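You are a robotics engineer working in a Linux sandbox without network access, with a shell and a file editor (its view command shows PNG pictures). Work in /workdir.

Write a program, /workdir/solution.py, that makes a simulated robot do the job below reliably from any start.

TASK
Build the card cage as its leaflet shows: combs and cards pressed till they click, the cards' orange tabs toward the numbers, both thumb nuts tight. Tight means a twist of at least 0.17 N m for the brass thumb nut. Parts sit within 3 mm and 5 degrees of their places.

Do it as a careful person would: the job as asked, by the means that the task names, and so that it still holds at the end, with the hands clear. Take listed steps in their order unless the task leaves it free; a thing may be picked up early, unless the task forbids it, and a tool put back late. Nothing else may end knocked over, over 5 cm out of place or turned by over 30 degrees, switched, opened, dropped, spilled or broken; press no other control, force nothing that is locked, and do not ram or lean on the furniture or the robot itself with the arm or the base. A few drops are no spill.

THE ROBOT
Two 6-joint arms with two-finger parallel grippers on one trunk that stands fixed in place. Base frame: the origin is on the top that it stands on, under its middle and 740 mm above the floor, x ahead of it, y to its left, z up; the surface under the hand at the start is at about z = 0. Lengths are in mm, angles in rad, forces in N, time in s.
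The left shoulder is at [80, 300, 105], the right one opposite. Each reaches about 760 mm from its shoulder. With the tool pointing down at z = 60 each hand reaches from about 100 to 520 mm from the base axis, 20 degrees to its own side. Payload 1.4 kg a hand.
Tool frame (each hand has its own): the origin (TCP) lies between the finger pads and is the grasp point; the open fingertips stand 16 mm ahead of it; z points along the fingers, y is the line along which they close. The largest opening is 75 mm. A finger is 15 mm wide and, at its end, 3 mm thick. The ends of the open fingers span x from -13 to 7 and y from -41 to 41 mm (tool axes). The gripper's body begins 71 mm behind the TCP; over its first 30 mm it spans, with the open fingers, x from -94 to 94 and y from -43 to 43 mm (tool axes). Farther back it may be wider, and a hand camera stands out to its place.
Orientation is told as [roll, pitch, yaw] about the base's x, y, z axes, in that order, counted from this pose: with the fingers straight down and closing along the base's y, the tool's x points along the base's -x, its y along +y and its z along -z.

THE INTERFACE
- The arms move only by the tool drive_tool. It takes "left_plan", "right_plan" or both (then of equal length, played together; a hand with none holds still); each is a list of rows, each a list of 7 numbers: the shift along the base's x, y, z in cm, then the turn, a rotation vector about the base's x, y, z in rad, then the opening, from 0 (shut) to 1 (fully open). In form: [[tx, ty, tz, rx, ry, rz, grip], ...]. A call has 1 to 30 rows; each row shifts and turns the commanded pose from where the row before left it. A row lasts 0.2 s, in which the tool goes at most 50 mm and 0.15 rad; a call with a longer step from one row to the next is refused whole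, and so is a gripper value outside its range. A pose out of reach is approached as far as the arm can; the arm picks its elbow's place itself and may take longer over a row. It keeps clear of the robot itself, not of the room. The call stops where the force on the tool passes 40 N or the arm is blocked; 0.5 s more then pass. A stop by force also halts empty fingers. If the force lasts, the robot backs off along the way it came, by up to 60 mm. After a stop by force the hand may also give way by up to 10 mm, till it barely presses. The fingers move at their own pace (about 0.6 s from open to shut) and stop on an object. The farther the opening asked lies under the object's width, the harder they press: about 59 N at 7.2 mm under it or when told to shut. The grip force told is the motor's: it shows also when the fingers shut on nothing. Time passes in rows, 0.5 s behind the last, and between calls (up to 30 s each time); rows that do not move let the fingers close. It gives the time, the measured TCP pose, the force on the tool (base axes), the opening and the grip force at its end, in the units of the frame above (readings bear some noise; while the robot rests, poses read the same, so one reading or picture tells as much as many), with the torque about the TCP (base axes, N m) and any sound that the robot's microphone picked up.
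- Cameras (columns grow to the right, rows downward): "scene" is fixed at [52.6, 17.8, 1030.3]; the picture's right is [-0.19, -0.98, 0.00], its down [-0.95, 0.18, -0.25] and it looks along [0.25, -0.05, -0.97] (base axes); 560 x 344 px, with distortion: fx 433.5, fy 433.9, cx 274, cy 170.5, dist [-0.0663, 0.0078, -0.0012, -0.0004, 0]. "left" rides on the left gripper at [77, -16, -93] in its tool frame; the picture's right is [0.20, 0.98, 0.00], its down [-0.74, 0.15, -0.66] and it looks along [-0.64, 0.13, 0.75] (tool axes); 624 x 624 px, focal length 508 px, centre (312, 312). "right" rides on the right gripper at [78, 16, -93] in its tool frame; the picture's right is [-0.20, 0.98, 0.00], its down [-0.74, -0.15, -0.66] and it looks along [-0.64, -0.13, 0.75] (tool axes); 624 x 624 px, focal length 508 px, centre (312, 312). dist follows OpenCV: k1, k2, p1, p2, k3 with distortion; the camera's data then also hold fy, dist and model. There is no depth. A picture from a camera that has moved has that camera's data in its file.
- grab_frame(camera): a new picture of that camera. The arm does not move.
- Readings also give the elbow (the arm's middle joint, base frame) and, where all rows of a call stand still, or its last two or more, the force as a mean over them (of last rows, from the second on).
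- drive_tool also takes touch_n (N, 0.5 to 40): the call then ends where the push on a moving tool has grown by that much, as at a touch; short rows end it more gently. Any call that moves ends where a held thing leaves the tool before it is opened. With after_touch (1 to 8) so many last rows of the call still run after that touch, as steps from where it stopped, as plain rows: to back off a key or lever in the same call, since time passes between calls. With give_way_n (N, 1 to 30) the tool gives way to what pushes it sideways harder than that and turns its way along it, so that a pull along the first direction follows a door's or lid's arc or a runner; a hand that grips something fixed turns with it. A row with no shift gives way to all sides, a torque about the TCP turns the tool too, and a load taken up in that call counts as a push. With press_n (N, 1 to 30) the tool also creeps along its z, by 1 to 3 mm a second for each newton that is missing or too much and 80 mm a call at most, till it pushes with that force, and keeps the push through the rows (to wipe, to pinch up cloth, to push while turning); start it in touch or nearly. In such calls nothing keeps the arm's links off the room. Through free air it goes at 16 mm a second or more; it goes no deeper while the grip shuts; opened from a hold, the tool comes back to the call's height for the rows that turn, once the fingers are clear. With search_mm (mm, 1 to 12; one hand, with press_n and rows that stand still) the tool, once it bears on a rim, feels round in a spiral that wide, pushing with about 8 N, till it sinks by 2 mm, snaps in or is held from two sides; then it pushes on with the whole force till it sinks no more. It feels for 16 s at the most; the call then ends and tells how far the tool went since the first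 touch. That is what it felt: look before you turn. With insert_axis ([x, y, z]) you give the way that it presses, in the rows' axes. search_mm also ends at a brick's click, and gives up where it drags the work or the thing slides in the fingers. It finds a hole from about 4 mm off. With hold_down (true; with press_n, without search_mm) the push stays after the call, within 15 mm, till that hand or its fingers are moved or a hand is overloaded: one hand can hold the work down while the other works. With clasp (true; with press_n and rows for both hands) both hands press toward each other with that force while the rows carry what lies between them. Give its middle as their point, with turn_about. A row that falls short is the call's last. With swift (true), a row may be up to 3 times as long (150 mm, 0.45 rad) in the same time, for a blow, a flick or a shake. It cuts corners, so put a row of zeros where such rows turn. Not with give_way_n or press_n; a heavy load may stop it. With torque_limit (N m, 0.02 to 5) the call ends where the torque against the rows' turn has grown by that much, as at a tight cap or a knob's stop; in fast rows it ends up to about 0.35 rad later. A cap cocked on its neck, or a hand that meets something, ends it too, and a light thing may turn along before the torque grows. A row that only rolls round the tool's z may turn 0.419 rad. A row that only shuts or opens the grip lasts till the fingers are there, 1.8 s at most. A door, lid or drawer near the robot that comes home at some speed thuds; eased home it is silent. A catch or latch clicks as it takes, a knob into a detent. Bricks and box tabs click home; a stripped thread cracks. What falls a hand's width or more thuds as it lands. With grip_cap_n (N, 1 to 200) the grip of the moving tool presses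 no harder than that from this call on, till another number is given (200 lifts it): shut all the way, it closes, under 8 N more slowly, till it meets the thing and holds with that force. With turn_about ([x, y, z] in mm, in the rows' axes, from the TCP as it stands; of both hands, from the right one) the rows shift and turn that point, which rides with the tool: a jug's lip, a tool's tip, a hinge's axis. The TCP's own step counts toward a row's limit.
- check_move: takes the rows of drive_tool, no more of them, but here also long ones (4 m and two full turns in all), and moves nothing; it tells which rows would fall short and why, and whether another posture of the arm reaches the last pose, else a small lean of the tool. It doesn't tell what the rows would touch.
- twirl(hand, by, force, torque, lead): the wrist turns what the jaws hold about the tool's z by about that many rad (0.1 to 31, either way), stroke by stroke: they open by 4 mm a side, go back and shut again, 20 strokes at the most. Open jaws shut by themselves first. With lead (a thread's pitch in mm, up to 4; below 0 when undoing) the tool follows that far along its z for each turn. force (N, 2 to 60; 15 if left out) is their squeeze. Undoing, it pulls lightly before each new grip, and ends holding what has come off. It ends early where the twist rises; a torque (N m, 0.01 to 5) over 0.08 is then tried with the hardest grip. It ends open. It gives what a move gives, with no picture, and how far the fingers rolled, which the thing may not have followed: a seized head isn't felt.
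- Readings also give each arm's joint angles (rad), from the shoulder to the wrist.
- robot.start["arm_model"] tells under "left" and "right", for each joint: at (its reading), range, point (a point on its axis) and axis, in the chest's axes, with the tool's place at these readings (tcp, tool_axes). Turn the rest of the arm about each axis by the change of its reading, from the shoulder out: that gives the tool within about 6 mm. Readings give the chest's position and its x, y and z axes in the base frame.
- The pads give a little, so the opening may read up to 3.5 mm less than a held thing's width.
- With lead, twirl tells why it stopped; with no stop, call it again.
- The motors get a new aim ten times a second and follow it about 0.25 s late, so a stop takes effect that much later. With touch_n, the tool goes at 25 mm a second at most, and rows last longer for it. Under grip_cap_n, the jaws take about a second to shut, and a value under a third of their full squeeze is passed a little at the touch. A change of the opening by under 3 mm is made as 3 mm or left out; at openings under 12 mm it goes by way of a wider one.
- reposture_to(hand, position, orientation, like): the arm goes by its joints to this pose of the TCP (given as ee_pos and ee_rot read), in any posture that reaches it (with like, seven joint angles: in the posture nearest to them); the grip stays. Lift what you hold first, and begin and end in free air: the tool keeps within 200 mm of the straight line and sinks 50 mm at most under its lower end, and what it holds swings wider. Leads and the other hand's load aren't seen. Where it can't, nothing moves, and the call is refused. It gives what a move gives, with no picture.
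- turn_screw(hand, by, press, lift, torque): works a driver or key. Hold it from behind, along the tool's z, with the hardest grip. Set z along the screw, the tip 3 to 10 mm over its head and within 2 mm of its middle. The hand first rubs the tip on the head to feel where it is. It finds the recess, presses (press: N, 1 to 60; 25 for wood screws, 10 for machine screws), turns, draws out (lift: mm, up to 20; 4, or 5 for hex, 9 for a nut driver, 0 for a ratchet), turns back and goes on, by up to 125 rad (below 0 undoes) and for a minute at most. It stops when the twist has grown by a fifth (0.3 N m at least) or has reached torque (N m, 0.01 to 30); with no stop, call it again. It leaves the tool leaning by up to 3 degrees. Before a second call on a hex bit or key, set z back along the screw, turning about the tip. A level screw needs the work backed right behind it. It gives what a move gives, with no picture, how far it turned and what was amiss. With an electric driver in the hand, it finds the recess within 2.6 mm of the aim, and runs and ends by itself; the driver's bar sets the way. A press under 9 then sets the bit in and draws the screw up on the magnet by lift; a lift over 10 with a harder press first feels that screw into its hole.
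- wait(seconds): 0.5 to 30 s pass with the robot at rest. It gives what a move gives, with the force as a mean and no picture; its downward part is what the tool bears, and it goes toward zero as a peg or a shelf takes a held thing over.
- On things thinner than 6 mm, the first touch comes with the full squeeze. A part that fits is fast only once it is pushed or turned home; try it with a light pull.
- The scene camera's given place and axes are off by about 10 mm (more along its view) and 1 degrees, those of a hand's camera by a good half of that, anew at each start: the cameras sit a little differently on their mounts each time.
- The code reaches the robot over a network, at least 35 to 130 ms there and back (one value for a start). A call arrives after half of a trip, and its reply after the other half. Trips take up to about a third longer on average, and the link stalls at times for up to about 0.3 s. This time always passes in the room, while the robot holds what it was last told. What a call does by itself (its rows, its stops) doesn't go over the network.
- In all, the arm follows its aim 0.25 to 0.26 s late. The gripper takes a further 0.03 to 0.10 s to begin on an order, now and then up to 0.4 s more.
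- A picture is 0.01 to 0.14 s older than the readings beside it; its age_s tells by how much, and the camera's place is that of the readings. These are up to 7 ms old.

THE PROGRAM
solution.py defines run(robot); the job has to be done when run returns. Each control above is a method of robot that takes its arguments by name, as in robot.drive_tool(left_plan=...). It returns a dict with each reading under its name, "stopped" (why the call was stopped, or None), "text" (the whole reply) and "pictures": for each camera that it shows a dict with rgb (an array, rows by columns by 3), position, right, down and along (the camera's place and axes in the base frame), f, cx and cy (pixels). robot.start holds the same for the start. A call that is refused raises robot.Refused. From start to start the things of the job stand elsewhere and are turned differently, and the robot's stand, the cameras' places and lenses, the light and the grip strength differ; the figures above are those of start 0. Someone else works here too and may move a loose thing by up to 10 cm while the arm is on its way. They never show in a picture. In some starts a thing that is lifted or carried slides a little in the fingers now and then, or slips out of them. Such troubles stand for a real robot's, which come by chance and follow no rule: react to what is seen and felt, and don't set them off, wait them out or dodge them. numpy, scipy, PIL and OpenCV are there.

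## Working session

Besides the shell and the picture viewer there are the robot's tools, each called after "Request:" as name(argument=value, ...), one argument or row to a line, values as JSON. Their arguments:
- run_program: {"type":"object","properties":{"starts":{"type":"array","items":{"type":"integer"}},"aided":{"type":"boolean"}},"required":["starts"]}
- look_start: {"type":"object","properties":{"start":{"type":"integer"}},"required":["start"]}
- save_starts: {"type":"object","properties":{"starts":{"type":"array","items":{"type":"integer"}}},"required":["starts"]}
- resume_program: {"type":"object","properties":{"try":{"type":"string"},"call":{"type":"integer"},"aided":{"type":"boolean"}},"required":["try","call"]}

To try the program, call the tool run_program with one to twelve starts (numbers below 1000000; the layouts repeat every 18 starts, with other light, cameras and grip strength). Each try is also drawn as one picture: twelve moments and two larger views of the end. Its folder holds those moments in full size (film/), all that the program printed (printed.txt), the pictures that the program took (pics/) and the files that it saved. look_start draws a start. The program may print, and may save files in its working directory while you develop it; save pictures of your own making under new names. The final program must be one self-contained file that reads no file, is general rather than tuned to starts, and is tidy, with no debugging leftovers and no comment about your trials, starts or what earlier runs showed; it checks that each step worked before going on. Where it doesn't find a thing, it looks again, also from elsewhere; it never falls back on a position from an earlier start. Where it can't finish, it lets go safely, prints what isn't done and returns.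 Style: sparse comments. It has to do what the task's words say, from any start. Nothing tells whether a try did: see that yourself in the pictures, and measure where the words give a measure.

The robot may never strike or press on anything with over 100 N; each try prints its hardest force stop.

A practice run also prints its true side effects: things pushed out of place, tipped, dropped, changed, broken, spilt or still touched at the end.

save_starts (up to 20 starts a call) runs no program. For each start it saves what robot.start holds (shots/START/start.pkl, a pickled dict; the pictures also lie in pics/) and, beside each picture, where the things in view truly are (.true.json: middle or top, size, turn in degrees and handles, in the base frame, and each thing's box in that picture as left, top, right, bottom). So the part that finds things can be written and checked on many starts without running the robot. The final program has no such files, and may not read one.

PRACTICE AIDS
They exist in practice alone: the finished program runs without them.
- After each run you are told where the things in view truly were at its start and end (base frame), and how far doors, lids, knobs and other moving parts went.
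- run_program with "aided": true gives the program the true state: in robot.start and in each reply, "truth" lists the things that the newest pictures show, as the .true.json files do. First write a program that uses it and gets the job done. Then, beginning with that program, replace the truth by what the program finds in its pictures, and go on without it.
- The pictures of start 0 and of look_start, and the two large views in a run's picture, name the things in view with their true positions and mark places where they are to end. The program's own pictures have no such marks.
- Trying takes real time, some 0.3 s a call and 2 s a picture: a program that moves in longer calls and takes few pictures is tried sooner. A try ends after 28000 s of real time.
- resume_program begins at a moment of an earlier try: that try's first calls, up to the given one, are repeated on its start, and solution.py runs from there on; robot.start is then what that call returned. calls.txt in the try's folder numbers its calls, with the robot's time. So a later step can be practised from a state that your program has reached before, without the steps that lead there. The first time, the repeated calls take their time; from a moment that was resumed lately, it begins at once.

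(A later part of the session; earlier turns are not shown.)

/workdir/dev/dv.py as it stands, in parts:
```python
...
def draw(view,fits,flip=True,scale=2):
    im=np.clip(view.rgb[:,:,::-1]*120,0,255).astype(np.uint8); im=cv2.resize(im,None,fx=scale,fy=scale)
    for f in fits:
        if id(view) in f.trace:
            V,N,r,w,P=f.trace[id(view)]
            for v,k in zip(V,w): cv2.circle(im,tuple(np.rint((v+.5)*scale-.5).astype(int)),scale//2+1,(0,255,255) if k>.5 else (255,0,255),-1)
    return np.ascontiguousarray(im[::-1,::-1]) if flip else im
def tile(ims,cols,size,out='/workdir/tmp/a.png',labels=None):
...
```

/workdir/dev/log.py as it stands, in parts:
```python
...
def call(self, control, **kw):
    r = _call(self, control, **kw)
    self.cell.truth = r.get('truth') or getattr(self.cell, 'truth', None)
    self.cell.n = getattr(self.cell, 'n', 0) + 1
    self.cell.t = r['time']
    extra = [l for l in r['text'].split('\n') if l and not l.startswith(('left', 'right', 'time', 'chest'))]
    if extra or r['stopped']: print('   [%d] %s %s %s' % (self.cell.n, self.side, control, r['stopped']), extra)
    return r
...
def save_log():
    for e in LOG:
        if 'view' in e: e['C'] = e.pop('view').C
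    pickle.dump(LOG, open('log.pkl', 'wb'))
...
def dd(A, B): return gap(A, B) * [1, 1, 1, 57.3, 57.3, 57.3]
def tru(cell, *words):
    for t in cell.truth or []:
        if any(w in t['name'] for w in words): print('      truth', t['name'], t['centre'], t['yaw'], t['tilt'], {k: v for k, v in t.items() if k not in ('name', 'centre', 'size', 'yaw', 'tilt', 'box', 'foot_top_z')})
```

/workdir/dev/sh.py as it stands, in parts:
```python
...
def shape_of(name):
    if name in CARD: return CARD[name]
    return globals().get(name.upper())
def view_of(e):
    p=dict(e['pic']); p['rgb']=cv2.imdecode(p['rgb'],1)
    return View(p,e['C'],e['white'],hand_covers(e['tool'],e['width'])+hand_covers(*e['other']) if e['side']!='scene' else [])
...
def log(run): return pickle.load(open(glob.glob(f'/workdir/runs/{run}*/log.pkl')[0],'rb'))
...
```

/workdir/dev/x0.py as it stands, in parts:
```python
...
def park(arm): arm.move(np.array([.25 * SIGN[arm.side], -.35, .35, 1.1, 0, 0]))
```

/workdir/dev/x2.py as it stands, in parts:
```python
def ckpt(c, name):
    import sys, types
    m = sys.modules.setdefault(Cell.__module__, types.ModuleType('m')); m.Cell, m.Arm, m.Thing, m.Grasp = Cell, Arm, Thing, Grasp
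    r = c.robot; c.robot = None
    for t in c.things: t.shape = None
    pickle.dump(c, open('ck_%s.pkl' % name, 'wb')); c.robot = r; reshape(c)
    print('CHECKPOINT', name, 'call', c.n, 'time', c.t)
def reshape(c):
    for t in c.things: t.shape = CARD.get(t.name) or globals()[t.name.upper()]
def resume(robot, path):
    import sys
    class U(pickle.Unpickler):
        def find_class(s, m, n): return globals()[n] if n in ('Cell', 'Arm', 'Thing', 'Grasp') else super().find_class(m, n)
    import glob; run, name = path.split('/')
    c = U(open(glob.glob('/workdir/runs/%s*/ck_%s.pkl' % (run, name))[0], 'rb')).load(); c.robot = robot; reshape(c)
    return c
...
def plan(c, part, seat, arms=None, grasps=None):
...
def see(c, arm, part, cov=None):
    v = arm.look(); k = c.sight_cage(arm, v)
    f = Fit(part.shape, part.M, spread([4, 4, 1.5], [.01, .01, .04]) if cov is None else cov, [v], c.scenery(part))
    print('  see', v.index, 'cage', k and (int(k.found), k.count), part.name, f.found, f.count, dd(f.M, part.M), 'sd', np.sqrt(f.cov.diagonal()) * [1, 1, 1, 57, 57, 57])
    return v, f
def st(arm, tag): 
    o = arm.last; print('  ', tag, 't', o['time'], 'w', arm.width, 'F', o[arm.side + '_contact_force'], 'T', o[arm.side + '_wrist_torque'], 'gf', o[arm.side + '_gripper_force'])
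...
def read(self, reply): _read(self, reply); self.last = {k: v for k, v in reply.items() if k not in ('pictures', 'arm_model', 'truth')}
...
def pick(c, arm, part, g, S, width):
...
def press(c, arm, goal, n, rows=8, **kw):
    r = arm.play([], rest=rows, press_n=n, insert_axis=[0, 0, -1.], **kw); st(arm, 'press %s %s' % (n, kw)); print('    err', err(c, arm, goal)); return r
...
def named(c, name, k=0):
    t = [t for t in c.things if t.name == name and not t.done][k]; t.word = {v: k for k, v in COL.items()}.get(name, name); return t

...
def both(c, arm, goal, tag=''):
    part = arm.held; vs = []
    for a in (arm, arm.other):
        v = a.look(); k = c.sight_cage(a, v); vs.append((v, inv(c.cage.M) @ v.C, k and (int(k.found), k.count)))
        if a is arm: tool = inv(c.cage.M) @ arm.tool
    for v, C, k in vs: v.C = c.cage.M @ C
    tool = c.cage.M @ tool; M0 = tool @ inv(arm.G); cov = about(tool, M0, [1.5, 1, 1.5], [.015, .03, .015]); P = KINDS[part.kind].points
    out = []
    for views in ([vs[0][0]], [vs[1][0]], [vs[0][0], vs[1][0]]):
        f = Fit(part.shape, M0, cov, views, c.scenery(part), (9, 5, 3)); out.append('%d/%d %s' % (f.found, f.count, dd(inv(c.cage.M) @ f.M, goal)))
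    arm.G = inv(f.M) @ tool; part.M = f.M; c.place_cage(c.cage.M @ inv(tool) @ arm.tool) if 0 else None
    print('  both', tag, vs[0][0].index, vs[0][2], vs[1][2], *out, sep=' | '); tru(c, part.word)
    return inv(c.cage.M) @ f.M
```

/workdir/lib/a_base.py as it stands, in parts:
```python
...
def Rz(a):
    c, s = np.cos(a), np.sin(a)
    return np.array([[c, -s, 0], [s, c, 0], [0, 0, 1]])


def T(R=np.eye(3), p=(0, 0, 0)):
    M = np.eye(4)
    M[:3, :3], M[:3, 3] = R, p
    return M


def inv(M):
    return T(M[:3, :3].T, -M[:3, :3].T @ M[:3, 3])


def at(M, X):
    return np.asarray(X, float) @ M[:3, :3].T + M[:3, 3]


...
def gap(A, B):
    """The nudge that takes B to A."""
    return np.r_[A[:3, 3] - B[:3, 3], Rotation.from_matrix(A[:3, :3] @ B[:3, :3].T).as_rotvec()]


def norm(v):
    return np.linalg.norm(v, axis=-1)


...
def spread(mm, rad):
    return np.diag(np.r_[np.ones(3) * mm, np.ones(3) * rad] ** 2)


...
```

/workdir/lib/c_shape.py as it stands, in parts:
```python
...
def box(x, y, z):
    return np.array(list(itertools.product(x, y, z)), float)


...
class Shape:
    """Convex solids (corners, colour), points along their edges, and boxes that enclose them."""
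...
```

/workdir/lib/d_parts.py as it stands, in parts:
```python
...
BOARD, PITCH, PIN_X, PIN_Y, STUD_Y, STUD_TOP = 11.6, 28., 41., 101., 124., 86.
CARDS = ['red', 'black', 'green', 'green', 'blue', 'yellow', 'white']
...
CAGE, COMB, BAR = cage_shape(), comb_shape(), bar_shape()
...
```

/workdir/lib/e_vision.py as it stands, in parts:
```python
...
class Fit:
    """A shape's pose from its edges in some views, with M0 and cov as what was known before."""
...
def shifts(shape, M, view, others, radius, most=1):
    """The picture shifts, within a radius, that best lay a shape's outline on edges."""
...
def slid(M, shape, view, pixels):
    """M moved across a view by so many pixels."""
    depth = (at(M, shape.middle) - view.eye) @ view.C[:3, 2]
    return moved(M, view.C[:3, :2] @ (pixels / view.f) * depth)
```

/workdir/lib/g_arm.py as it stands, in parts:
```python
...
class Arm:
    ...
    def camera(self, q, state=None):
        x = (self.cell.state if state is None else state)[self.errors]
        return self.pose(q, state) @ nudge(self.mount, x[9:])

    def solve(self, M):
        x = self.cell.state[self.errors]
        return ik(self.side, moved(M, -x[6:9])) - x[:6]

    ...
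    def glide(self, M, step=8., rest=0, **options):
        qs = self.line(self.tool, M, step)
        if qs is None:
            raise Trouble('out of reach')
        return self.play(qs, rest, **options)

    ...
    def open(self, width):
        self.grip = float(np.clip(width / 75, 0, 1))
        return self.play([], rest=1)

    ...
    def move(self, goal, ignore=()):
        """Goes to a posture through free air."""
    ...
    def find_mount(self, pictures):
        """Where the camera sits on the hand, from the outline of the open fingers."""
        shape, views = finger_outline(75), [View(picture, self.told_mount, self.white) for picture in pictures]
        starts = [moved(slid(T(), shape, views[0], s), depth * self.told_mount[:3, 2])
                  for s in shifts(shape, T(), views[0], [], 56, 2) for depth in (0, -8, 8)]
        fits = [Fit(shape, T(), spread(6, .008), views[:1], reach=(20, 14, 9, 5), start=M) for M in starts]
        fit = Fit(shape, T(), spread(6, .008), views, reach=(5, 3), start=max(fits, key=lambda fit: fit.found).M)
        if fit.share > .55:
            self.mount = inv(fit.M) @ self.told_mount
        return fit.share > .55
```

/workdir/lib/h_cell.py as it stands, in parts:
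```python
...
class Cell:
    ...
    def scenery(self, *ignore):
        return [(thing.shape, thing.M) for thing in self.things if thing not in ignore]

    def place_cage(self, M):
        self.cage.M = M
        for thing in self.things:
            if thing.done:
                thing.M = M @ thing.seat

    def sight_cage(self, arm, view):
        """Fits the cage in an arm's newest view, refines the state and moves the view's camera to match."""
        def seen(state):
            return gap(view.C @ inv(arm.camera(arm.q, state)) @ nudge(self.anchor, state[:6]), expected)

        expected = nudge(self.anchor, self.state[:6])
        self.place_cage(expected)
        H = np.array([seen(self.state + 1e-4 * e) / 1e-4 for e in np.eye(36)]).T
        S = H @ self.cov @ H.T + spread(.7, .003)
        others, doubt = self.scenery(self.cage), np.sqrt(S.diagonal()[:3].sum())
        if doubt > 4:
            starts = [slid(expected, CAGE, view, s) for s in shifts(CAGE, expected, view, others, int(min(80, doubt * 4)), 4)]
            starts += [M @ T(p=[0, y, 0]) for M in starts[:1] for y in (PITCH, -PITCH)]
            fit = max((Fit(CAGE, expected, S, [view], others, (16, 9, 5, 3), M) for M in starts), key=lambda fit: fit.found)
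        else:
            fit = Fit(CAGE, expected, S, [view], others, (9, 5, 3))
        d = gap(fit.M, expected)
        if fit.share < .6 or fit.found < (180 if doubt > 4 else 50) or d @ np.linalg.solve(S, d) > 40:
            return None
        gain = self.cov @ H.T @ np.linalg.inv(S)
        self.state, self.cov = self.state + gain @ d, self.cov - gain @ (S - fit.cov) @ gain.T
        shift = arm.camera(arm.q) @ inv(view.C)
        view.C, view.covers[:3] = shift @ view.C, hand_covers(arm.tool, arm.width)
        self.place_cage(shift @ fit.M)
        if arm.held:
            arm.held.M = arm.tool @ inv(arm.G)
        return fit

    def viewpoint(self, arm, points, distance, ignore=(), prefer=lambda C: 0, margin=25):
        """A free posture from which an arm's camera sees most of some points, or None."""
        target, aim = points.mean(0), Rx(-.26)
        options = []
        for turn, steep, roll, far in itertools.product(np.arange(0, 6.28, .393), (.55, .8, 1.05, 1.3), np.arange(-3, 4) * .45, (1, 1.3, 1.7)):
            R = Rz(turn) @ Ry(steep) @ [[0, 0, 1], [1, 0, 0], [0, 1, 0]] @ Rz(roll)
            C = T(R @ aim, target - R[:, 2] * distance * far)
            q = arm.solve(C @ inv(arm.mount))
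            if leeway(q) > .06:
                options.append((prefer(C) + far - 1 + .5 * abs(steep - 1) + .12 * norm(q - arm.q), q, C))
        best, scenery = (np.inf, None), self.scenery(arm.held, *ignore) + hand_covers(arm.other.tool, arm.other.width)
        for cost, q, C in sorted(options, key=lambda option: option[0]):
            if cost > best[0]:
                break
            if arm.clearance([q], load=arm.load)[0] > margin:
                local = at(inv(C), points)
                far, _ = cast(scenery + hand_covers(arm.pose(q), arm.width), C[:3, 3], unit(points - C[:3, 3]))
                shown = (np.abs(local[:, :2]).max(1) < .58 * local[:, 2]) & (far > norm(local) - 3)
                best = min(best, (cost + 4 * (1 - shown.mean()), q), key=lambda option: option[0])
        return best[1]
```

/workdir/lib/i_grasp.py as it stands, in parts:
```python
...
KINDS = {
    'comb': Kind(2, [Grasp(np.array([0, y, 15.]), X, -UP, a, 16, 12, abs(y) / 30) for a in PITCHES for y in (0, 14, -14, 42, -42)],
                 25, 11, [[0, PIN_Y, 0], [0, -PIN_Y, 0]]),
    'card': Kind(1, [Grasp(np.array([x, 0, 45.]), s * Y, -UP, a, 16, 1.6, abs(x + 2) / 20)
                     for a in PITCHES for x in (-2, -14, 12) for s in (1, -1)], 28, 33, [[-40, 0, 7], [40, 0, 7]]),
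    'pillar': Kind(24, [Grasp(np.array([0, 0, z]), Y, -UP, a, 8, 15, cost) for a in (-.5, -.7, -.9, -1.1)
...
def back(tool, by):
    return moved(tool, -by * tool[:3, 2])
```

View /workdir/tmp/a.png

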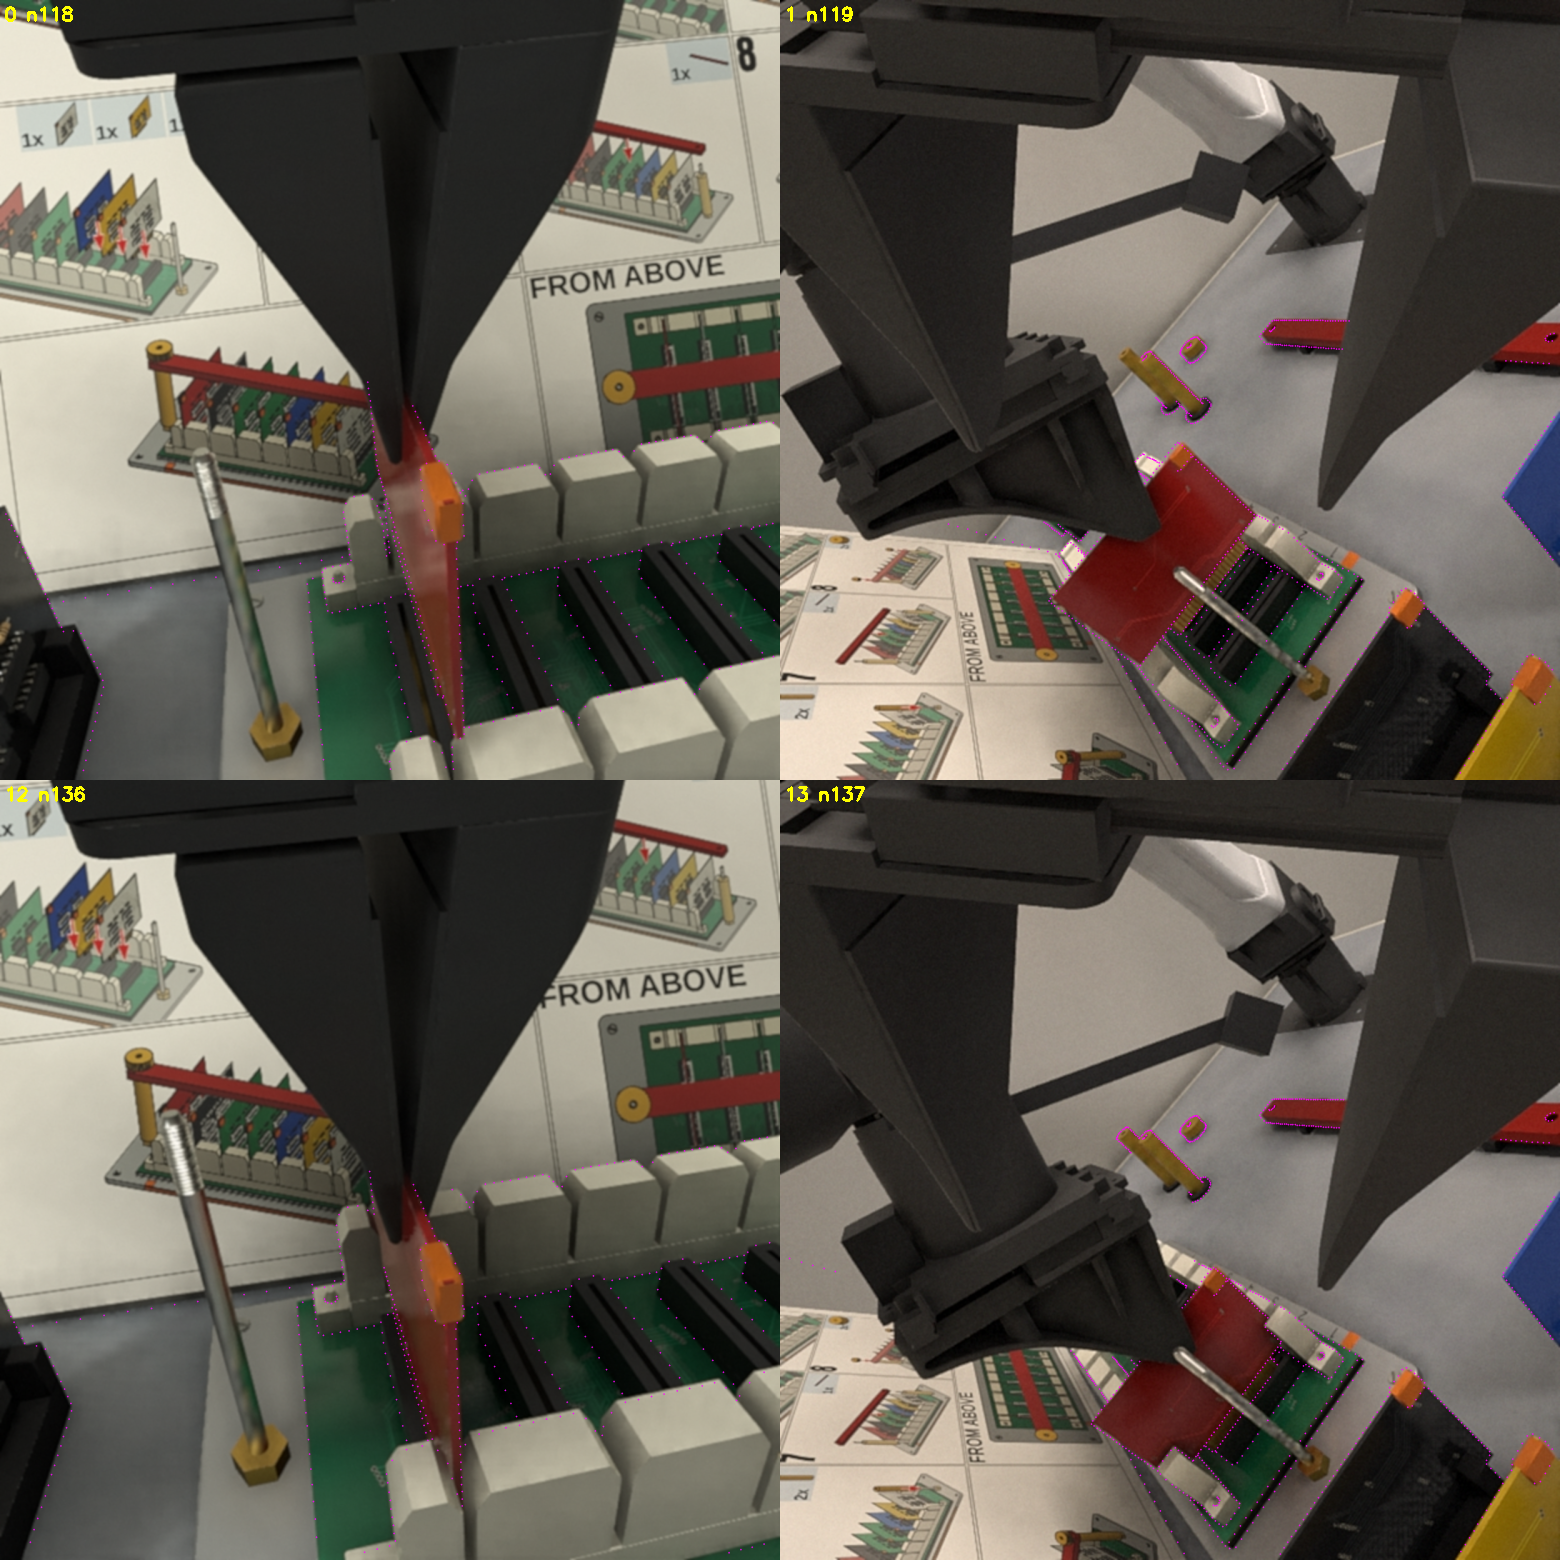

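```bash
cd /workdir
cat >> dev/x2.py <<'E'
def servo(c, arm, now, want, step=3, **kw):
    D = c.cage.M @ want @ inv(now) @ inv(c.cage.M)
    return arm.glide(D @ arm.tool, step, **kw)
def merge(c):
    solids, bulk = list(CAGE.solids), list(CAGE.bulk)
    for t in c.things:
        if t.done: solids += [(at(t.seat, V), col) for V, col in t.shape.solids]; bulk += [(t.seat @ M, h) for M, h in t.shape.bulk]
    c.cage.shape = Shape(solids, step=4); c.cage.shape.bulk = bulk
def upright(now, goal, kind):
    if len(kind.turns) < 10: return goal
    return T(Rz(np.arctan2(now[1, 0], now[0, 0])), goal[:3, 3])
def install(c, part, seat, stages, arms=None, click=True, stop=None):
    kind = KINDS[part.kind]; merge(c)
    for a in c.arms:
        if a.q[1] > -.2: park(a)
    arm, g, S1, S2, w = plan(c, part, seat, arms)
    pick(c, arm, part, g, S1, w); goal = seat @ S2; P = kind.points
    arm.move(arm.solve(c.cage.M @ T(p=[0, 0, kind.entry + 15]) @ goal @ arm.G))
    eye(c, arm, goal); now = both(c, arm, goal, 'hover'); ckpt(c, 'hover' + part.name + str(c.n))
    for h, tol in stages:
        for k in range(8):
            goal = upright(now, goal, kind); want = T(p=[0, 0, h]) @ goal
            e = at(now, P) - at(want, P)
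            if norm(e[:, :2]).max() < tol and abs(e[:, 2]).max() < 2.5: break
            servo(c, arm, now, want); now = both(c, arm, goal, 'stage %s' % h)
    if stop: ckpt(c, 'low' + part.name + str(c.n)); return arm, goal, now
    servo(c, arm, now, T(p=[0, 0, -3]) @ goal, 2, touch_n=5); st(arm, 'touch'); now = both(c, arm, goal, 'touch')
    for n in (12, 18, 24, 30) if click else ():
        r = press(c, arm, goal, n, 6)
        if r.get('heard'): break
    if click: press(c, arm, goal, 2, 8)
    now = both(c, arm, goal, 'end')
    leave(c, arm, goal, g.width + 12)
    return arm
def leave(c, arm, goal, w):
    part = arm.held
    arm.held = None; arm.open(w); st(arm, 'opened'); arm.glide(back(arm.tool, 40)); see(c, arm.other, part); print('   final', dd(inv(c.cage.M) @ part.M, goal)); tru(c, part.word)
    part.done, part.seat = True, goal; c.place_cage(c.cage.M); ckpt(c, 'end' + part.name + str(c.n))
def eye(c, arm, goal):
    part = arm.held; o = arm.other
    V = box(*zip(part.shape.low, part.shape.high))
    pts = np.vstack([at(part.M, V), at(c.cage.M @ goal, V[1::2]), at(c.cage.M, box((-48, 48), (-108, 0, 108), [36]))[::2]])
    mine = arm.camera(arm.q)[:3, 2]
    q = c.viewpoint(o, pts, 200, [part], lambda C: 2 * abs(C[:3, 2] @ mine), 45); o.move(q)
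E
python3 - <<'E'
s=open('/workdir/lib/h_cell.py').read()
s=s.replace("others, doubt = self.scenery(self.cage), np.sqrt(S.diagonal()[:3].sum())","shape, others, doubt = self.cage.shape, self.scenery(self.cage), np.sqrt(S.diagonal()[:3].sum())")
s=s.replace("slid(expected, CAGE,","slid(expected, shape,").replace("shifts(CAGE,","shifts(shape,").replace("Fit(CAGE,","Fit(shape,")
s=s.replace("for thing in self.things if thing not in ignore]","for thing in self.things if thing not in ignore and not thing.done]")
s=s.replace("(1, 1.3, 1.7)","(1, 1.3, 1.7, 2.2)")
open('/workdir/lib/h_cell.py','w').write(s)
s=open('/workdir/dev/x2.py').read()
s=s.replace("c.robot = r; reshape(c)","c.robot = r; reshape(c); merge(c)").replace("c.robot = robot; reshape(c)","c.robot = robot; reshape(c); merge(c)")
s=s.replace("""        if a is arm: tool = inv(c.cage.M) @ arm.tool
""","""        if a is arm: tool = inv(c.cage.M) @ arm.tool
        if a is arm: part.M = arm.tool @ inv(arm.G)
""")
open('/workdir/dev/x2.py','w').write(s)
s=open('/workdir/dev/log.py').read()
s=s.replace("print('   [%d] %s %s %s' % (self.cell.n, self.side, control, r['stopped']), extra)","print('   [%d] %s %s' % (self.cell.n, self.side, control), [e[:330 if control != 'drive_tool' else 90] for e in extra] or r['stopped'])")
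open('/workdir/dev/log.py','w').write(s)
E
cat > dev/x1.py <<'E'
def run(robot):
    try:
        c = resume(robot, '010/endred126'); t = [t for t in c.things if t.name == 'red'][0]; t.seat = T(p=[0, 84, 5.9]); c.place_cage(c.cage.M)
        for k in range(1, 7):
            install(c, named(c, CARDS[k]), T(p=[0, (3 - k) * PITCH, 5.9]), [(27, 1.5), (10, 1)])
        arm, goal, now = install(c, named(c, 'pillar'), T(p=[0, -STUD_Y, 0]), [(STUD_TOP + 4, .8)], stop=True)
    finally: save_log()
E
./mk dev/log.py dev/x0.py dev/x2.py dev/x1.py
```

```text
(no output)
```

Request:
resume_program(
  try="010_start0",
  call=126,
  aided=true,
)

```text
start 0: the program ran to its end; ended at 485 s after 316 calls; force stops 1, the hardest at 49 N; side effects: cage pillar0 is still touched; picture: runs/012_start0/film.png
truly, at the start (base frame, mm): spacer pillar middle [303.0, -270.0, 38.0], turned -90.0 degrees; spacer pillar middle [303.0, -325.0, 38.0], turned -90.0 degrees; locking bar middle [217.0, -104.0, 13.0], turned -90.0 degrees; guide comb middle [302.0, -95.0, 18.0], turned -85.0 degrees; guide comb middle [262.0, -112.0, 18.0], turned -90.0 degrees; power card middle [418.0, -391.0, 37.0], turned -90.0 degrees; processor card middle [418.0, 79.0, 37.0], turned -90.0 degrees; memory card middle [418.0, 169.0, 37.0], turned -90.0 degrees; memory card middle [418.0, -301.0, 37.0], turned -90.0 degrees; video card middle [288.0, 89.0, 37.0], turned -90.0 degrees; sound card middle [418.0, 124.0, 37.0], turned -90.0 degrees; port card middle [418.0, -346.0, 37.0], turned -90.0 degrees; brass thumb nut middle [240.0, -363.0, 7.0], turned 34.0 degrees; brass thumb nut middle [137.0, -63.0, 7.0], turned 86.0 degrees; scrap tray middle [398.0, 315.0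, 11.0], turned -90.0 degrees; cooling fan middle [374.0, 530.0, 62.0], turned -90.0 degrees
truly, at the end (base frame, mm): spacer pillar middle [418.0, -233.0, 138.0], turned -89.0 degrees; spacer pillar middle [303.0, -325.0, 38.0], turned -90.0 degrees; locking bar middle [217.0, -104.0, 13.0], turned -90.0 degrees; guide comb middle [459.0, -110.0, 30.0], turned -90.0 degrees; guide comb middle [377.0, -110.0, 30.0], turned -90.0 degrees; power card middle [418.0, -27.0, 49.0], turned -90.0 degrees; processor card middle [418.0, -55.0, 54.0], turned -90.0 degrees; memory card middle [418.0, -83.0, 49.0], turned -90.0 degrees; memory card middle [418.0, -111.0, 49.0], turned -90.0 degrees; video card middle [419.0, -139.0, 49.0], turned -90.0 degrees; sound card middle [418.0, -167.0, 53.0], turned -90.0 degrees; port card middle [419.0, -195.0, 49.0], turned -90.0 degrees; brass thumb nut middle [240.0, -363.0, 7.0], turned 34.0 degrees; brass thumb nut middle [137.0, -63.0, 7.0], turned 86.0 degrees; leaflet middle [583.0, -101.0, 133.0], turned -93.0 degrees; scrap tray middle [398.0, 315.0, 11.0], turned -90.0 degrees
  0.39] | 41/41 [ -1.04  -0.82 103.47  -0.57  -0.09   0.33] | 46/94 [ -1.16   0.6  101.14  -0.21   0.14   0.4 ]
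      truth spacer pillar [417.0, -233.0, 148.0] -89.0 0 {}
      truth spacer pillar [303.0, -325.0, 38.0] -90.0 0 {}
CHECKPOINT hoverpillar424 call 424 time 477.9
   [425] right drive_tool ['stops so far: 1, the hardest at 49 N']
  both | stage 90.0 | 133 | None | None | 9/47 [-3.13 -1.79 88.96 -0.24  0.83 -0.29] | 43/43 [-2.94 -2.35 90.63 -0.4   0.31 -0.26] | 44/89 [-2.95 -1.93 89.   -0.37  0.35 -0.24]
      truth spacer pillar [415.0, -235.0, 136.0] -90.0 1 {}
      truth spacer pillar [303.0, -325.0, 38.0] -90.0 0 {}
   [428] right drive_tool ['stops so far: 1, the hardest at 49 N']
  both | stage 90.0 | 135 | None | None | 8/47 [-1.15  0.09 90.29  0.11  0.1   0.18] | 41/42 [-1.32 -1.   91.96 -0.22  0.06  0.13] | 43/90 [-1.32 -0.08 90.34 -0.    0.06  0.24]
      truth spacer pillar [417.0, -234.0, 137.0] -89.0 0 {}
      truth spacer pillar [303.0, -325.0, 38.0] -90.0 0 {}
   [431] right drive_tool ['stops so far: 1, the hardest at 49 N']
  both | stage 90.0 | 137 | None | None | 9/47 [ 1.59  0.7  90.87  0.02 -0.21  0.03] | 43/43 [ 1.56 -0.08 92.5  -0.2  -0.27  0.07] | 42/89 [ 1.57  0.62 90.91 -0.07 -0.3   0.1 ]
      truth spacer pillar [419.0, -233.0, 138.0] -89.0 0 {}
      truth spacer pillar [303.0, -325.0, 38.0] -90.0 0 {}
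   [434] right drive_tool ['stops so far: 1, the hardest at 49 N']
  both | stage 90.0 | 139 | None | None | 9/47 [ 1.7   0.58 89.98  0.13 -0.25 -0.03] | 43/43 [ 1.34 -0.2  91.62 -0.1  -0.21  0.01] | 42/90 [ 1.36  0.46 90.06  0.02 -0.26  0.04]
      truth spacer pillar [419.0, -233.0, 137.0] -89.0 0 {}
      truth spacer pillar [303.0, -325.0, 38.0] -90.0 0 {}
   [437] right drive_tool ['stops so far: 1, the hardest at 49 N']
  both | stage 90.0 | 141 | None | None | 10/48 [ 1.71  0.59 90.03  0.   -0.39  0.01] | 42/42 [ 1.37 -0.16 91.75 -0.21 -0.3  -0.02] | 43/90 [ 1.45  0.54 90.1  -0.06 -0.42  0.08]
      truth spacer pillar [419.0, -233.0, 137.0] -89.0 0 {}
      truth spacer pillar [303.0, -325.0, 38.0] -90.0 0 {}
   [440] right drive_tool ['stops so far: 1, the hardest at 49 N']
  both | stage 90.0 | 143 | None | None | 9/48 [ 0.14 -0.01 90.99  0.25 -0.2  -0.07] | 41/42 [-0.15 -0.78 92.45  0.01  0.03 -0.1 ] | 42/90 [-0.19 -0.03 91.04  0.14  0.12 -0.07]
      truth spacer pillar [418.0, -233.0, 138.0] -89.0 1 {}
      truth spacer pillar [303.0, -325.0, 38.0] -90.0 0 {}
CHECKPOINT lowpillar442 call 442 time 484.9
```

```bash
cd /workdir && cut -c1-230 runs/012_start0/printed.txt | grep -E "plan|both|heard|press|final|CHECK|Error|Trouble|opened" | sed -E 's/ +/ /g' | awk -F'|' '{ if (NF>5) print $2"|"$3"|"$4"|"$5"|"$7"|"$8; else print }'
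```

```text
plan black right cost 0.43 [-9.67 0. 62.16] [ 0.48 0. -0.88] clear 11.201425941035433 9.299998574886683 24 [ 0.87 0.86 -0.72 1.14 -0.36 0.79] [ 0.65 0.4 -0.03 0.84 -0.28 0.58]
 hover | 3 | None | (168, 217) | 103/160 [-3.02 -4.52 48.96 -1.26 -0.62 -0.19] | 165/300 [-3.11 -3.89 49.28 -0.92 -0.37 -0.31]
CHECKPOINT hoverblack147 call 147 time 184.3
 stage 27 | 5 | None | (152, 228) | 60/80 [-0.15 0.48 27.34 0.11 -0.38 0.12] | 88/220 [-0.37 0.34 27.52 0.07 0.1 0.05]
 stage 10 | 7 | None | (172, 250) | 39/57 [ 0.46 -0.11 10.03 0.17 -0.33 -0.1 ] | 77/175 [-0.13 0.78 10.08 1.08 0.3 0.02]
 touch | 9 | None | (172, 252) | 24/51 [ 0.81 1.38 4.85 0.64 -0.63 0.08] | 62/145 [ 0.81 0.77 5.19 0.01 -0.49 -0.01]
 press 12 {} t 192.9 w 0.5 F [-3.6, -0.5, 11.0] T [0.05, 0.03, -0.1] gf 59.2
 press 18 {} t 194.7 w 0.5 F [-5.8, -0.7, 18.2] T [0.0, -0.04, -0.18] gf 59.2
 press 24 {} t 196.4 w 0.5 F [-7.7, -0.6, 24.5] T [-0.04, -0.03, -0.11] gf 59.3
 press 30 {} t 198.2 w 0.5 F [-11.2, -3.4, 28.0] T [-0.06, -0.11, -0.19] gf 58.6
 press 2 {} t 200.3 w 0.5 F [-3.6, -1.4, 3.8] T [0.02, 0.0, -0.13] gf 59.3
 end | 11 | None | (175, 250) | 30/51 [ 0.66 0.08 3.96 -0.37 -0.85 -0.2 ] | 57/144 [ 0.54 -0.68 4.35 -1.44 -0.73 0.14]
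 opened t 201.7 w 13.5 F [-1.3, -1.2, 0.2] T [-0.03, 0.0, -0.01] gf 0.1
 final [ 0.55 -0.69 4.31 -1.45 -0.73 0.15]
CHECKPOINT endblack166 call 166 time 203.2
plan green left cost 0.68 [-11.68 0. 61.67] [ 0.61 0. -0.8 ] clear 10.811166198298617 9.299994760189417 24 [-0.43 0.06 0.51 0.41 0.25 -0.33] [-0.93 0.73 -0.5 0.93 0.51 -0.79]
 hover | 17 | None | None | 83/136 [-1.37 -2.74 46.75 -1.43 0.64 -0.42] | 103/213 [-0.92 -1.07 45.97 -0.83 0.57 -0.66]
CHECKPOINT hovergreen182 call 182 time 232.0
 stage 27 | 19 | None | None | 94/158 [-0.75 0.26 28.37 0.32 0.22 -0.15] | 117/232 [-0.55 1.44 27.67 0.33 0.76 0.2 ]
 stage 27 | 21 | None | None | 98/160 [-0.94 0.08 23.48 0.23 -0.33 0.01] | 118/216 [-0.77 0.64 23.25 0.4 0.22 0.46]
 stage 27 | 23 | None | None | 93/160 [ 0.35 -0.59 27.8 -0.3 -0.68 -0.12] | 112/218 [ 0.54 0.56 27.16 0.53 -0.5 0.22]
 stage 10 | 25 | None | None | 59/134 [-0.28 1.32 13.26 -0.35 -0.65 -0.41] | 69/195 [ 0.03 1.9 12.83 -0.65 -0.69 -0.93]
 stage 10 | 27 | None | None | 63/133 [ 0.69 0.3 12.21 -0.02 -1. -0.68] | 74/173 [ 0.24 -0.32 12.71 0.01 -0.55 -0.34]
 stage 10 | 29 | None | None | 98/134 [ 0.49 1.23 10.19 0.59 -0.15 -0.26] | 110/192 [ 0.61 1.55 9.92 0.22 0. -0.36]
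 stage 10 | 31 | None | None | 84/133 [ 0.27 1.2 9.82 0.67 -0.11 -0. ] | 105/190 [-0.21 0.74 10.19 0.28 0.51 0.36]
 touch | 33 | None | None | 58/98 [ 0.74 -0.03 4.09 0.36 0.01 -0.18] | 59/144 [ 0.12 -0.4 4.44 -0.31 0.89 -0.38]
 press 12 {} t 246.0 w 0.5 F [-1.9, 2.0, 10.0] T [-0.06, 0.13, -0.11] gf 59.0
 press 18 {} t 247.7 w 0.5 F [-4.7, 1.1, 17.7] T [-0.04, 0.21, -0.07] gf 59.1
 [209] left drive_tool ['heard: snap']
 press 24 {} t 249.5 w 0.5 F [-7.3, 3.6, 23.3] T [0.02, 0.51, 0.05] gf 58.8
 press 2 {} t 251.6 w 0.5 F [-3.1, 3.5, 3.0] T [-0.19, -0.04, -0.1] gf 58.6
 end | 35 | None | None | 37/61 [ 2.14 0.76 -2.07 -0.06 -0.79 -0.47] | 37/132 [ 1.35 0.07 -1.61 -0.51 0.08 -0.51]
 opened t 253.3 w 13.5 F [0.9, -1.3, 0.8] T [-0.01, 0.02, 0.02] gf 0.0
 final [ 1.35 0.07 -1.61 -0.51 0.08 -0.51]
CHECKPOINT endgreen215 call 215 time 254.9
plan green right cost 0.18 [-7.49 0. 62.26] [ 0.34 0. -0.94] clear 11.555877120539828 9.299985489755306 24 [-0.01 0.21 0.26 0.8 0.01 -0.02] [ 0.5 0.4 -0.04 0.96 -0.15 0.46]
 hover | 41 | None | (140, 232) | 131/155 [ 0.02 -1.49 49.73 -0.13 -1.31 0.14] | 169/267 [ 0.09 -0.77 50.07 0.22 -1.44 0.48]
CHECKPOINT hovergreen232 call 232 time 280.3
 stage 27 | 43 | None | (122, 201) | 50/70 [ 0.6 -1.17 27.99 -0.22 -0. -0.33] | 96/185 [ 0.4 -1.67 28.01 -0.34 0.41 -0.51]
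 stage 27 | 45 | None | (123, 201) | 49/70 [ 0.76 -0.41 24.6 -0.31 -0.18 -0.26] | 92/185 [ 0.68 -0.38 24.67 -0.25 0.04 -0.42]
 stage 10 | 47 | None | (136, 220) | 56/63 [-0.18 0.53 11.25 0.06 0.06 -0.27] | 108/163 [-0.25 1.59 11.56 0.67 0.1 0.35]
 stage 10 | 49 | None | (139, 221) | 54/62 [-0.11 0.91 9.41 0.51 -0.28 0.16] | 96/161 [-0.27 1.28 9.71 0.58 -0.08 0.64]
 stage 10 | 51 | None | (138, 220) | 49/62 [ 1.84 1.1 11.14 -0.03 -0.77 0.26] | 93/158 [ 1.73 0.81 11.21 -0.45 -0.6 -0.07]
 stage 10 | 53 | None | (138, 219) | 54/61 [-0.28 -0.6 8.63 -0.21 -0.04 -0.2 ] | 91/163 [-0.17 -0.09 8.45 0.59 -0.25 0.29]
 touch | 55 | None | (137, 227) | 48/57 [-0.11 0.81 3.92 0.56 -0.25 0.31] | 83/133 [-0.56 0.07 4.03 -0.11 0.41 -0.45]
 press 12 {} t 292.9 w 0.5 F [-0.6, 0.8, 11.2] T [-0.02, 0.04, -0.02] gf 59.2
 [255] right drive_tool ['heard: snap']
 press 18 {} t 294.6 w 0.5 F [-1.2, -1.0, 17.8] T [-0.05, 0.33, 0.0] gf 59.2
 press 2 {} t 296.8 w 0.5 F [-0.9, -1.1, 3.0] T [0.01, 0.01, 0.0] gf 59.2
 end | 57 | None | (148, 236) | 34/41 [ 0.07 -0.45 -1.53 -0.09 0.17 -0.66] | 72/115 [-0.08 -0.09 -1.14 -0.08 0.45 -0.4 ]
 opened t 298.0 w 13.5 F [0.1, -0.1, 0.6] T [0.0, 0.01, 0.02] gf 0.1
 final [-0.07 -0.07 -1.02 -0.12 0.46 -0.4 ]
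CHECKPOINT endgreen261 call 261 time 299.7
plan blue right cost 0.30 [-7.49 0. 62.26] [ 0.34 0. -0.94] clear 11.555875213191195 9.29999706340286 24 [ 1.06 0.65 -0.39 1.18 -0.29 1.02] [ 0.43 0.34 0.03 0.93 -0.13 0.39]
 hover | 63 | None | None | 137/153 [-1.44 -2.18 49.59 -0.82 -0.77 -0.85] | 178/287 [-1.45 -1.32 49.95 -0.48 -0.86 -0.78]
CHECKPOINT hoverblue280 call 280 time 329.1
 stage 27 | 65 | None | None | 55/71 [ 0.34 -0.05 29.27 -0.18 -0.28 -0.01] | 107/206 [ 0.26 -0.47 28.99 -0.24 -0.1 -0.72]
 stage 10 | 67 | None | None | 49/62 [ 0.93 -0.85 10.76 0.1 0.14 -0.24] | 94/178 [ 1.19 0.7 11.22 0.58 -0.42 0.95]
 stage 10 | 69 | None | None | 46/59 [0.95 0.59 8.81 0.24 0.14 0.82] | 95/171 [ 1.03 0.71 8.87 0.07 -0.01 0.77]
 stage 10 | 71 | None | None | 47/60 [-0.03 0.57 9.49 -0.08 0.27 -0.06] | 96/170 [ 0.32 1.7 9.84 0.06 -0.41 0.76]
 stage 10 | 73 | None | None | 44/61 [-0.23 0.36 9.59 0.19 0.19 0.11] | 94/176 [-0.33 0.19 9.52 0.13 0.27 -0.12]
 touch | 75 | None | None | 47/56 [ 0.16 -0.02 4.83 0.15 0.3 -0.1 ] | 78/146 [-0.1 -0.37 4.74 0.1 0.66 -0.33]
 press 12 {} t 340.9 w 0.5 F [-2.3, 0.7, 13.2] T [-0.04, -0.02, 0.1] gf 58.8
 press 18 {} t 342.7 w 0.5 F [-3.3, 0.1, 18.6] T [-0.1, 0.02, 0.13] gf 59.4
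 [301] right drive_tool ['heard: snap']
 press 24 {} t 344.4 w 0.5 F [-2.1, 0.1, 23.9] T [-0.06, 0.27, 0.06] gf 59.2
 press 2 {} t 346.6 w 0.5 F [-4.4, 0.7, 3.9] T [0.05, -0.15, 0.06] gf 59.3
 end | 77 | None | None | 43/51 [ 0.51 -0.74 -0.92 0.06 0.41 -0.37] | 75/135 [ 0.48 -0.49 -0.81 0.15 0.47 -0.45]
 opened t 347.6 w 13.5 F [-2.0, -1.7, -1.4] T [0.02, -0.01, 0.02] gf 0.0
 final [ 0.35 0.22 -0.69 0.17 0.47 -0.46]
CHECKPOINT endblue307 call 307 time 349.4
plan yellow right cost 0.93 [-13.48 0. 60.81] [ 0.72 0. -0.7 ] clear 9.74938362277284 9.29999706340286 24 [ 1. 0.82 -0.55 0.85 -0.64 0.81] [ 0.46 -0.03 0.64 0.27 -0.31 0.32]
 hover | 83 | None | (203, 316) | 124/146 [-4.46 -1.62 48.73 -0.44 -0.02 -0.01] | 168/287 [-4.16 -1.54 48.58 -0.67 -0.43 -0.31]
CHECKPOINT hoveryellow324 call 324 time 378.9
 stage 27 | 85 | None | None | 53/72 [ 1.63 0.52 28.01 0.11 0.35 0.61] | 81/208 [ 1.98 -0.43 27.03 -0.11 0.07 -0.4 ]
 stage 27 | 87 | None | None | 49/70 [ 0.2 -0.44 25.82 0.05 0.6 0.18] | 69/208 [ 0.43 -0.69 25.01 0.03 0.34 -0.15]
 stage 10 | 89 | None | None | 47/59 [ 3.15 0.78 14.64 0.43 -0.39 0.39] | 67/166 [ 3.74 1.15 14.14 0.79 -1.14 0.06]
 stage 10 | 91 | None | None | 44/52 [ 2.61 1.41 10.69 0.44 -0.45 0.15] | 58/144 [ 3.08 1.77 10.28 0.87 -0.99 -0.02]
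 stage 10 | 93 | None | None | 39/50 [ 1.31 1.68 10.74 0.46 0.29 0.33] | 57/144 [ 1.61 1.66 10.58 0.34 -0.04 0.11]
 stage 10 | 95 | None | None | 38/52 [ 1.01 1.52 10.76 0.27 0.29 0.32] | 57/145 [ 1.25 1.59 10.59 0.27 0.02 0.17]
 stage 10 | 97 | None | None | 39/51 [ 0.62 1.23 10.78 0.22 0.52 0.41] | 59/146 [ 0.92 1.28 10.53 0.22 0.21 0.14]
 stage 10 | 99 | None | (167, 278) | 44/48 [-3.65 0.63 8.72 0.07 1.23 0.13] | 68/141 [-3.1 0.75 8.66 -0.29 0.48 0. ]
 stage 10 | 101 | None | (167, 278) | 46/50 [-3.77 -0.3 8.18 -0.03 1.2 0.28] | 65/144 [-4.03 -0.7 7.91 -0.13 1.72 -0.32]
 stage 10 | 103 | None | (167, 277) | 43/53 [-3.77 0.02 8.43 0.18 0.59 0.06] | 63/142 [-3.52 0.14 8.2 0.22 0.34 -0.29]
 touch | 105 | None | None | 35/46 [-0.6 0.38 4.46 0.39 0.51 -0.18] | 44/124 [-0.33 0.23 4.21 0.41 0.25 -0.21]
 press 12 {} t 396.2 w 0.5 F [-7.0, -0.2, 8.7] T [0.01, 0.09, -0.07] gf 58.9
 press 18 {} t 397.9 w 0.5 F [-13.3, -1.7, 17.6] T [0.01, 0.16, -0.05] gf 59.1
 press 24 {} t 399.7 w 0.5 F [-14.2, -2.3, 20.9] T [-0.05, 0.19, -0.1] gf 59.4
 press 30 {} t 400.7 w 0.5 F [-10.6, -1.4, 13.0] T [0.02, 0.09, -0.11] gf 59.6
 press 2 {} t 402.8 w 0.5 F [-0.8, -0.5, -3.0] T [0.0, -0.07, -0.02] gf 58.4
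 end | 107 | None | (167, 276) | 36/45 [-0.42 0.23 2.14 0.43 -0.33 -0.21] | 49/117 [-0.14 0.15 2.11 0.12 -0.65 -0.53]
 opened t 404.1 w 13.5 F [-0.8, -0.3, -1.1] T [0.06, -0.02, -0.02] gf 0.1
 final [ 1.07 0.52 1.96 0.11 -0.61 -0.45]
CHECKPOINT endyellow367 call 367 time 405.6
plan white right cost 0.15 [-7.49 0. 62.26] [ 0.34 0. -0.94] clear 11.555870444819613 9.299985489755306 24 [-0.13 0.22 0.25 0.81 0.06 -0.14] [ 0.29 0.26 0.14 0.88 -0.09 0.26]
 hover | 113 | None | None | 62/137 [-2.78 -3.75 52.95 -0.44 -0.37 -0.92] | 112/273 [-2.87 -2. 53.49 -0.1 -0.73 -0.67]
CHECKPOINT hoverwhite386 call 386 time 434.9
 stage 27 | 115 | None | None | 18/70 [ 2.3 -0.26 27.35 -0.08 0.05 -0.14] | 57/200 [ 2.65 -0.06 27.16 -0.49 -0.78 -0.14]
 stage 27 | 117 | None | None | 14/65 [ 0.63 0.28 25.74 0.19 1.05 0.02] | 63/204 [ 0.47 1.12 25.84 0.58 1.07 0.33]
 stage 10 | 119 | None | None | 20/53 [-1.6 1.19 10.23 0.37 0.64 0.58] | 47/165 [ 0.17 0.97 9.7 -0.29 -1.1 0.78]
 stage 10 | 121 | None | None | 19/54 [ 0.28 -0.82 11.43 -0.18 0.65 0.17] | 44/173 [ 0.46 -0.61 11.61 -0.45 0.45 0.08]
 touch | 123 | None | None | 25/51 [-0.42 -0.86 6.52 -0.42 0.82 0.06] | 51/160 [-0.2 -0.35 6.8 -0.55 0.6 0.16]
 press 12 {} t 445.6 w 0.5 F [-1.6, 0.3, 11.1] T [0.01, 0.04, 0.02] gf 59.3
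 [403] right drive_tool ['heard: snap', 'stops so far: 1, the hardest at 49 N']
 press 18 {} t 447.4 w 0.5 F [-3.6, -0.4, 17.0] T [-0.06, -0.26, 0.02] gf 59.9
 press 2 {} t 449.5 w 0.5 F [-3.4, -0.1, 0.8] T [0.04, -0.15, 0.02] gf 59.2
 end | 125 | None | None | 20/53 [ 1.1 -1.11 1.53 -0.46 0.11 0.01] | 24/132 [ 1.02 -1.21 1.47 -0.54 0.17 -0.18]
 opened t 450.8 w 13.5 F [-1.4, -0.4, 0.2] T [0.06, -0.01, 0.03] gf 0.1
 final [ 1.02 -1.21 1.47 -0.54 0.17 -0.18]
CHECKPOINT endwhite409 call 409 time 452.5
plan pillar right cost 0.26 [-3.84 0. 49.02] [ 0.48 0. -0.88] clear 8.944335563815368 12.113724143550082 24 [ 0.14 -0.33 0.86 0.59 -0.06 0.11] [ 0.2 0.13 0.41 0.59 -0.08 0.16]
 hover | 131 | None | None | 41/41 [ -1.04 -0.82 103.47 -0.57 -0.09 0.33] | 46/94 [ -1.16 0.6 101.14 -0.21 0.14 0.4 ]
CHECKPOINT hoverpillar424 call 424 time 477.9
 stage 90.0 | 133 | None | None | 43/43 [-2.94 -2.35 90.63 -0.4 0.31 -0.26] | 44/89 [-2.95 -1.93 89. -0.37 0.35 -0.24]
 stage 90.0 | 135 | None | None | 41/42 [-1.32 -1. 91.96 -0.22 0.06 0.13] | 43/90 [-1.32 -0.08 90.34 -0. 0.06 0.24]
 stage 90.0 | 137 | None | None | 43/43 [ 1.56 -0.08 92.5 -0.2 -0.27 0.07] | 42/89 [ 1.57 0.62 90.91 -0.07 -0.3 0.1 ]
 stage 90.0 | 139 | None | None | 43/43 [ 1.34 -0.2 91.62 -0.1 -0.21 0.01] | 42/90 [ 1.36 0.46 90.06 0.02 -0.26 0.04]
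 stage 90.0 | 141 | None | None | 42/42 [ 1.37 -0.16 91.75 -0.21 -0.3 -0.02] | 43/90 [ 1.45 0.54 90.1 -0.06 -0.42 0.08]
 stage 90.0 | 143 | None | None | 41/42 [-0.15 -0.78 92.45 0.01 0.03 -0.1 ] | 42/90 [-0.19 -0.03 91.04 0.14 0.12 -0.07]
CHECKPOINT lowpillar442 call 442 time 484.9
```

```bash
cd /workdir && grep -n -A12 "press 24 {} t 399" runs/012_start0/printed.txt | cut -c1-400; cat > dev/t11.py <<'E'
exec(open('/workdir/dev/sh.py').read().split("if __name__")[0])
def dd(A, B): return gap(A, B) * [1, 1, 1, 57.3, 57.3, 57.3]
def composite(e):
    K=e['things'][0][1]; solids=list(CAGE.solids); others=[]
    for n,M,done in e['things'][1:]:
        if done: solids+=[(at(inv(K)@M,V),c) for V,c in shape_of(n).solids]
        elif shape_of(n): others.append((shape_of(n),M))
    return Shape(solids,step=4),K,others
if __name__=='__main__':
  L=log(sys.argv[1]); ims=[]
  for i in map(int,sys.argv[2:]):
    e=L[i]; v=view_of(e); s,K,others=composite(e); t0=time.time()
    f=Fit(s,K,spread(1.5,.008),[v],others,(9,5,3))
    print(i,f.found,f.count,dd(f.M,K),np.sqrt(f.cov.diagonal())[:3],time.time()-t0)
    ims.append(draw(v,[f]))
  tile(ims,2,780)
E
python3 dev/t11.py 012 22 23 70 71
```

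```text
234:   press 24 {} t 399.7 w 0.5 F [-14.2, -2.3, 20.9] T [-0.05, 0.19, -0.1] gf 59.4
235-    err [ 0.38  0.11 -3.7   0.37 -0.15 -3.14]
236-   [361] right drive_tool ['stops so far: 1, the hardest at 49 N', 'stopped in row 3 (right hand): the force on the tool passed its limit at 49 N (the reading']
237-   press 30 {} t 400.7 w 0.5 F [-10.6, -1.4, 13.0] T [0.02, 0.09, -0.11] gf 59.6
238-    err [ 1.5   0.4   0.1   1.48 -0.1   1.76]
239-   [362] right drive_tool ['stops so far: 1, the hardest at 49 N']
240-   press 2 {} t 402.8 w 0.5 F [-0.8, -0.5, -3.0] T [0.0, -0.07, -0.02] gf 58.4
241-    err [1.75 1.   1.69 1.74 0.59 2.95]
242-  both | end | 107 | None | (167, 276) | 14/70 [ 1.33  0.02  1.87  0.21 -0.17 -0.31] | 36/45 [-0.42  0.23  2.14  0.43 -0.33 -0.21] | 49/117 [-0.14  0.15  2.11  0.12 -0.65 -0.53]
243-      truth sound card [418.0, -167.0, 53.0] -90.0 1 {}
244-   [365] right drive_tool ['stops so far: 1, the hardest at 49 N']
245-   opened t 404.1 w 13.5 F [-0.8, -0.3, -1.1] T [0.06, -0.02, -0.02] gf 0.1
246-   [366] right drive_tool ['stops so far: 1, the hardest at 49 N']
22 218 383 [ 0.46 -0.01  0.11 -0.11  0.5   0.21] [0.22 0.61 0.62] 0.040473222732543945
23 45 233 [ 2.64  1.79  0.2  -0.2  -0.14 -0.18] [0.31 0.12 0.2 ] 0.029443979263305664
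70 114 201 [-0.   -1.36 -0.26 -0.05 -0.05  0.05] [0.4  0.39 0.41] 0.04693126678466797
71 113 317 [ 1.21  0.51 -1.91 -0.48  0.19 -0.27] [0.21 0.07 0.21] 0.03828620910644531
```

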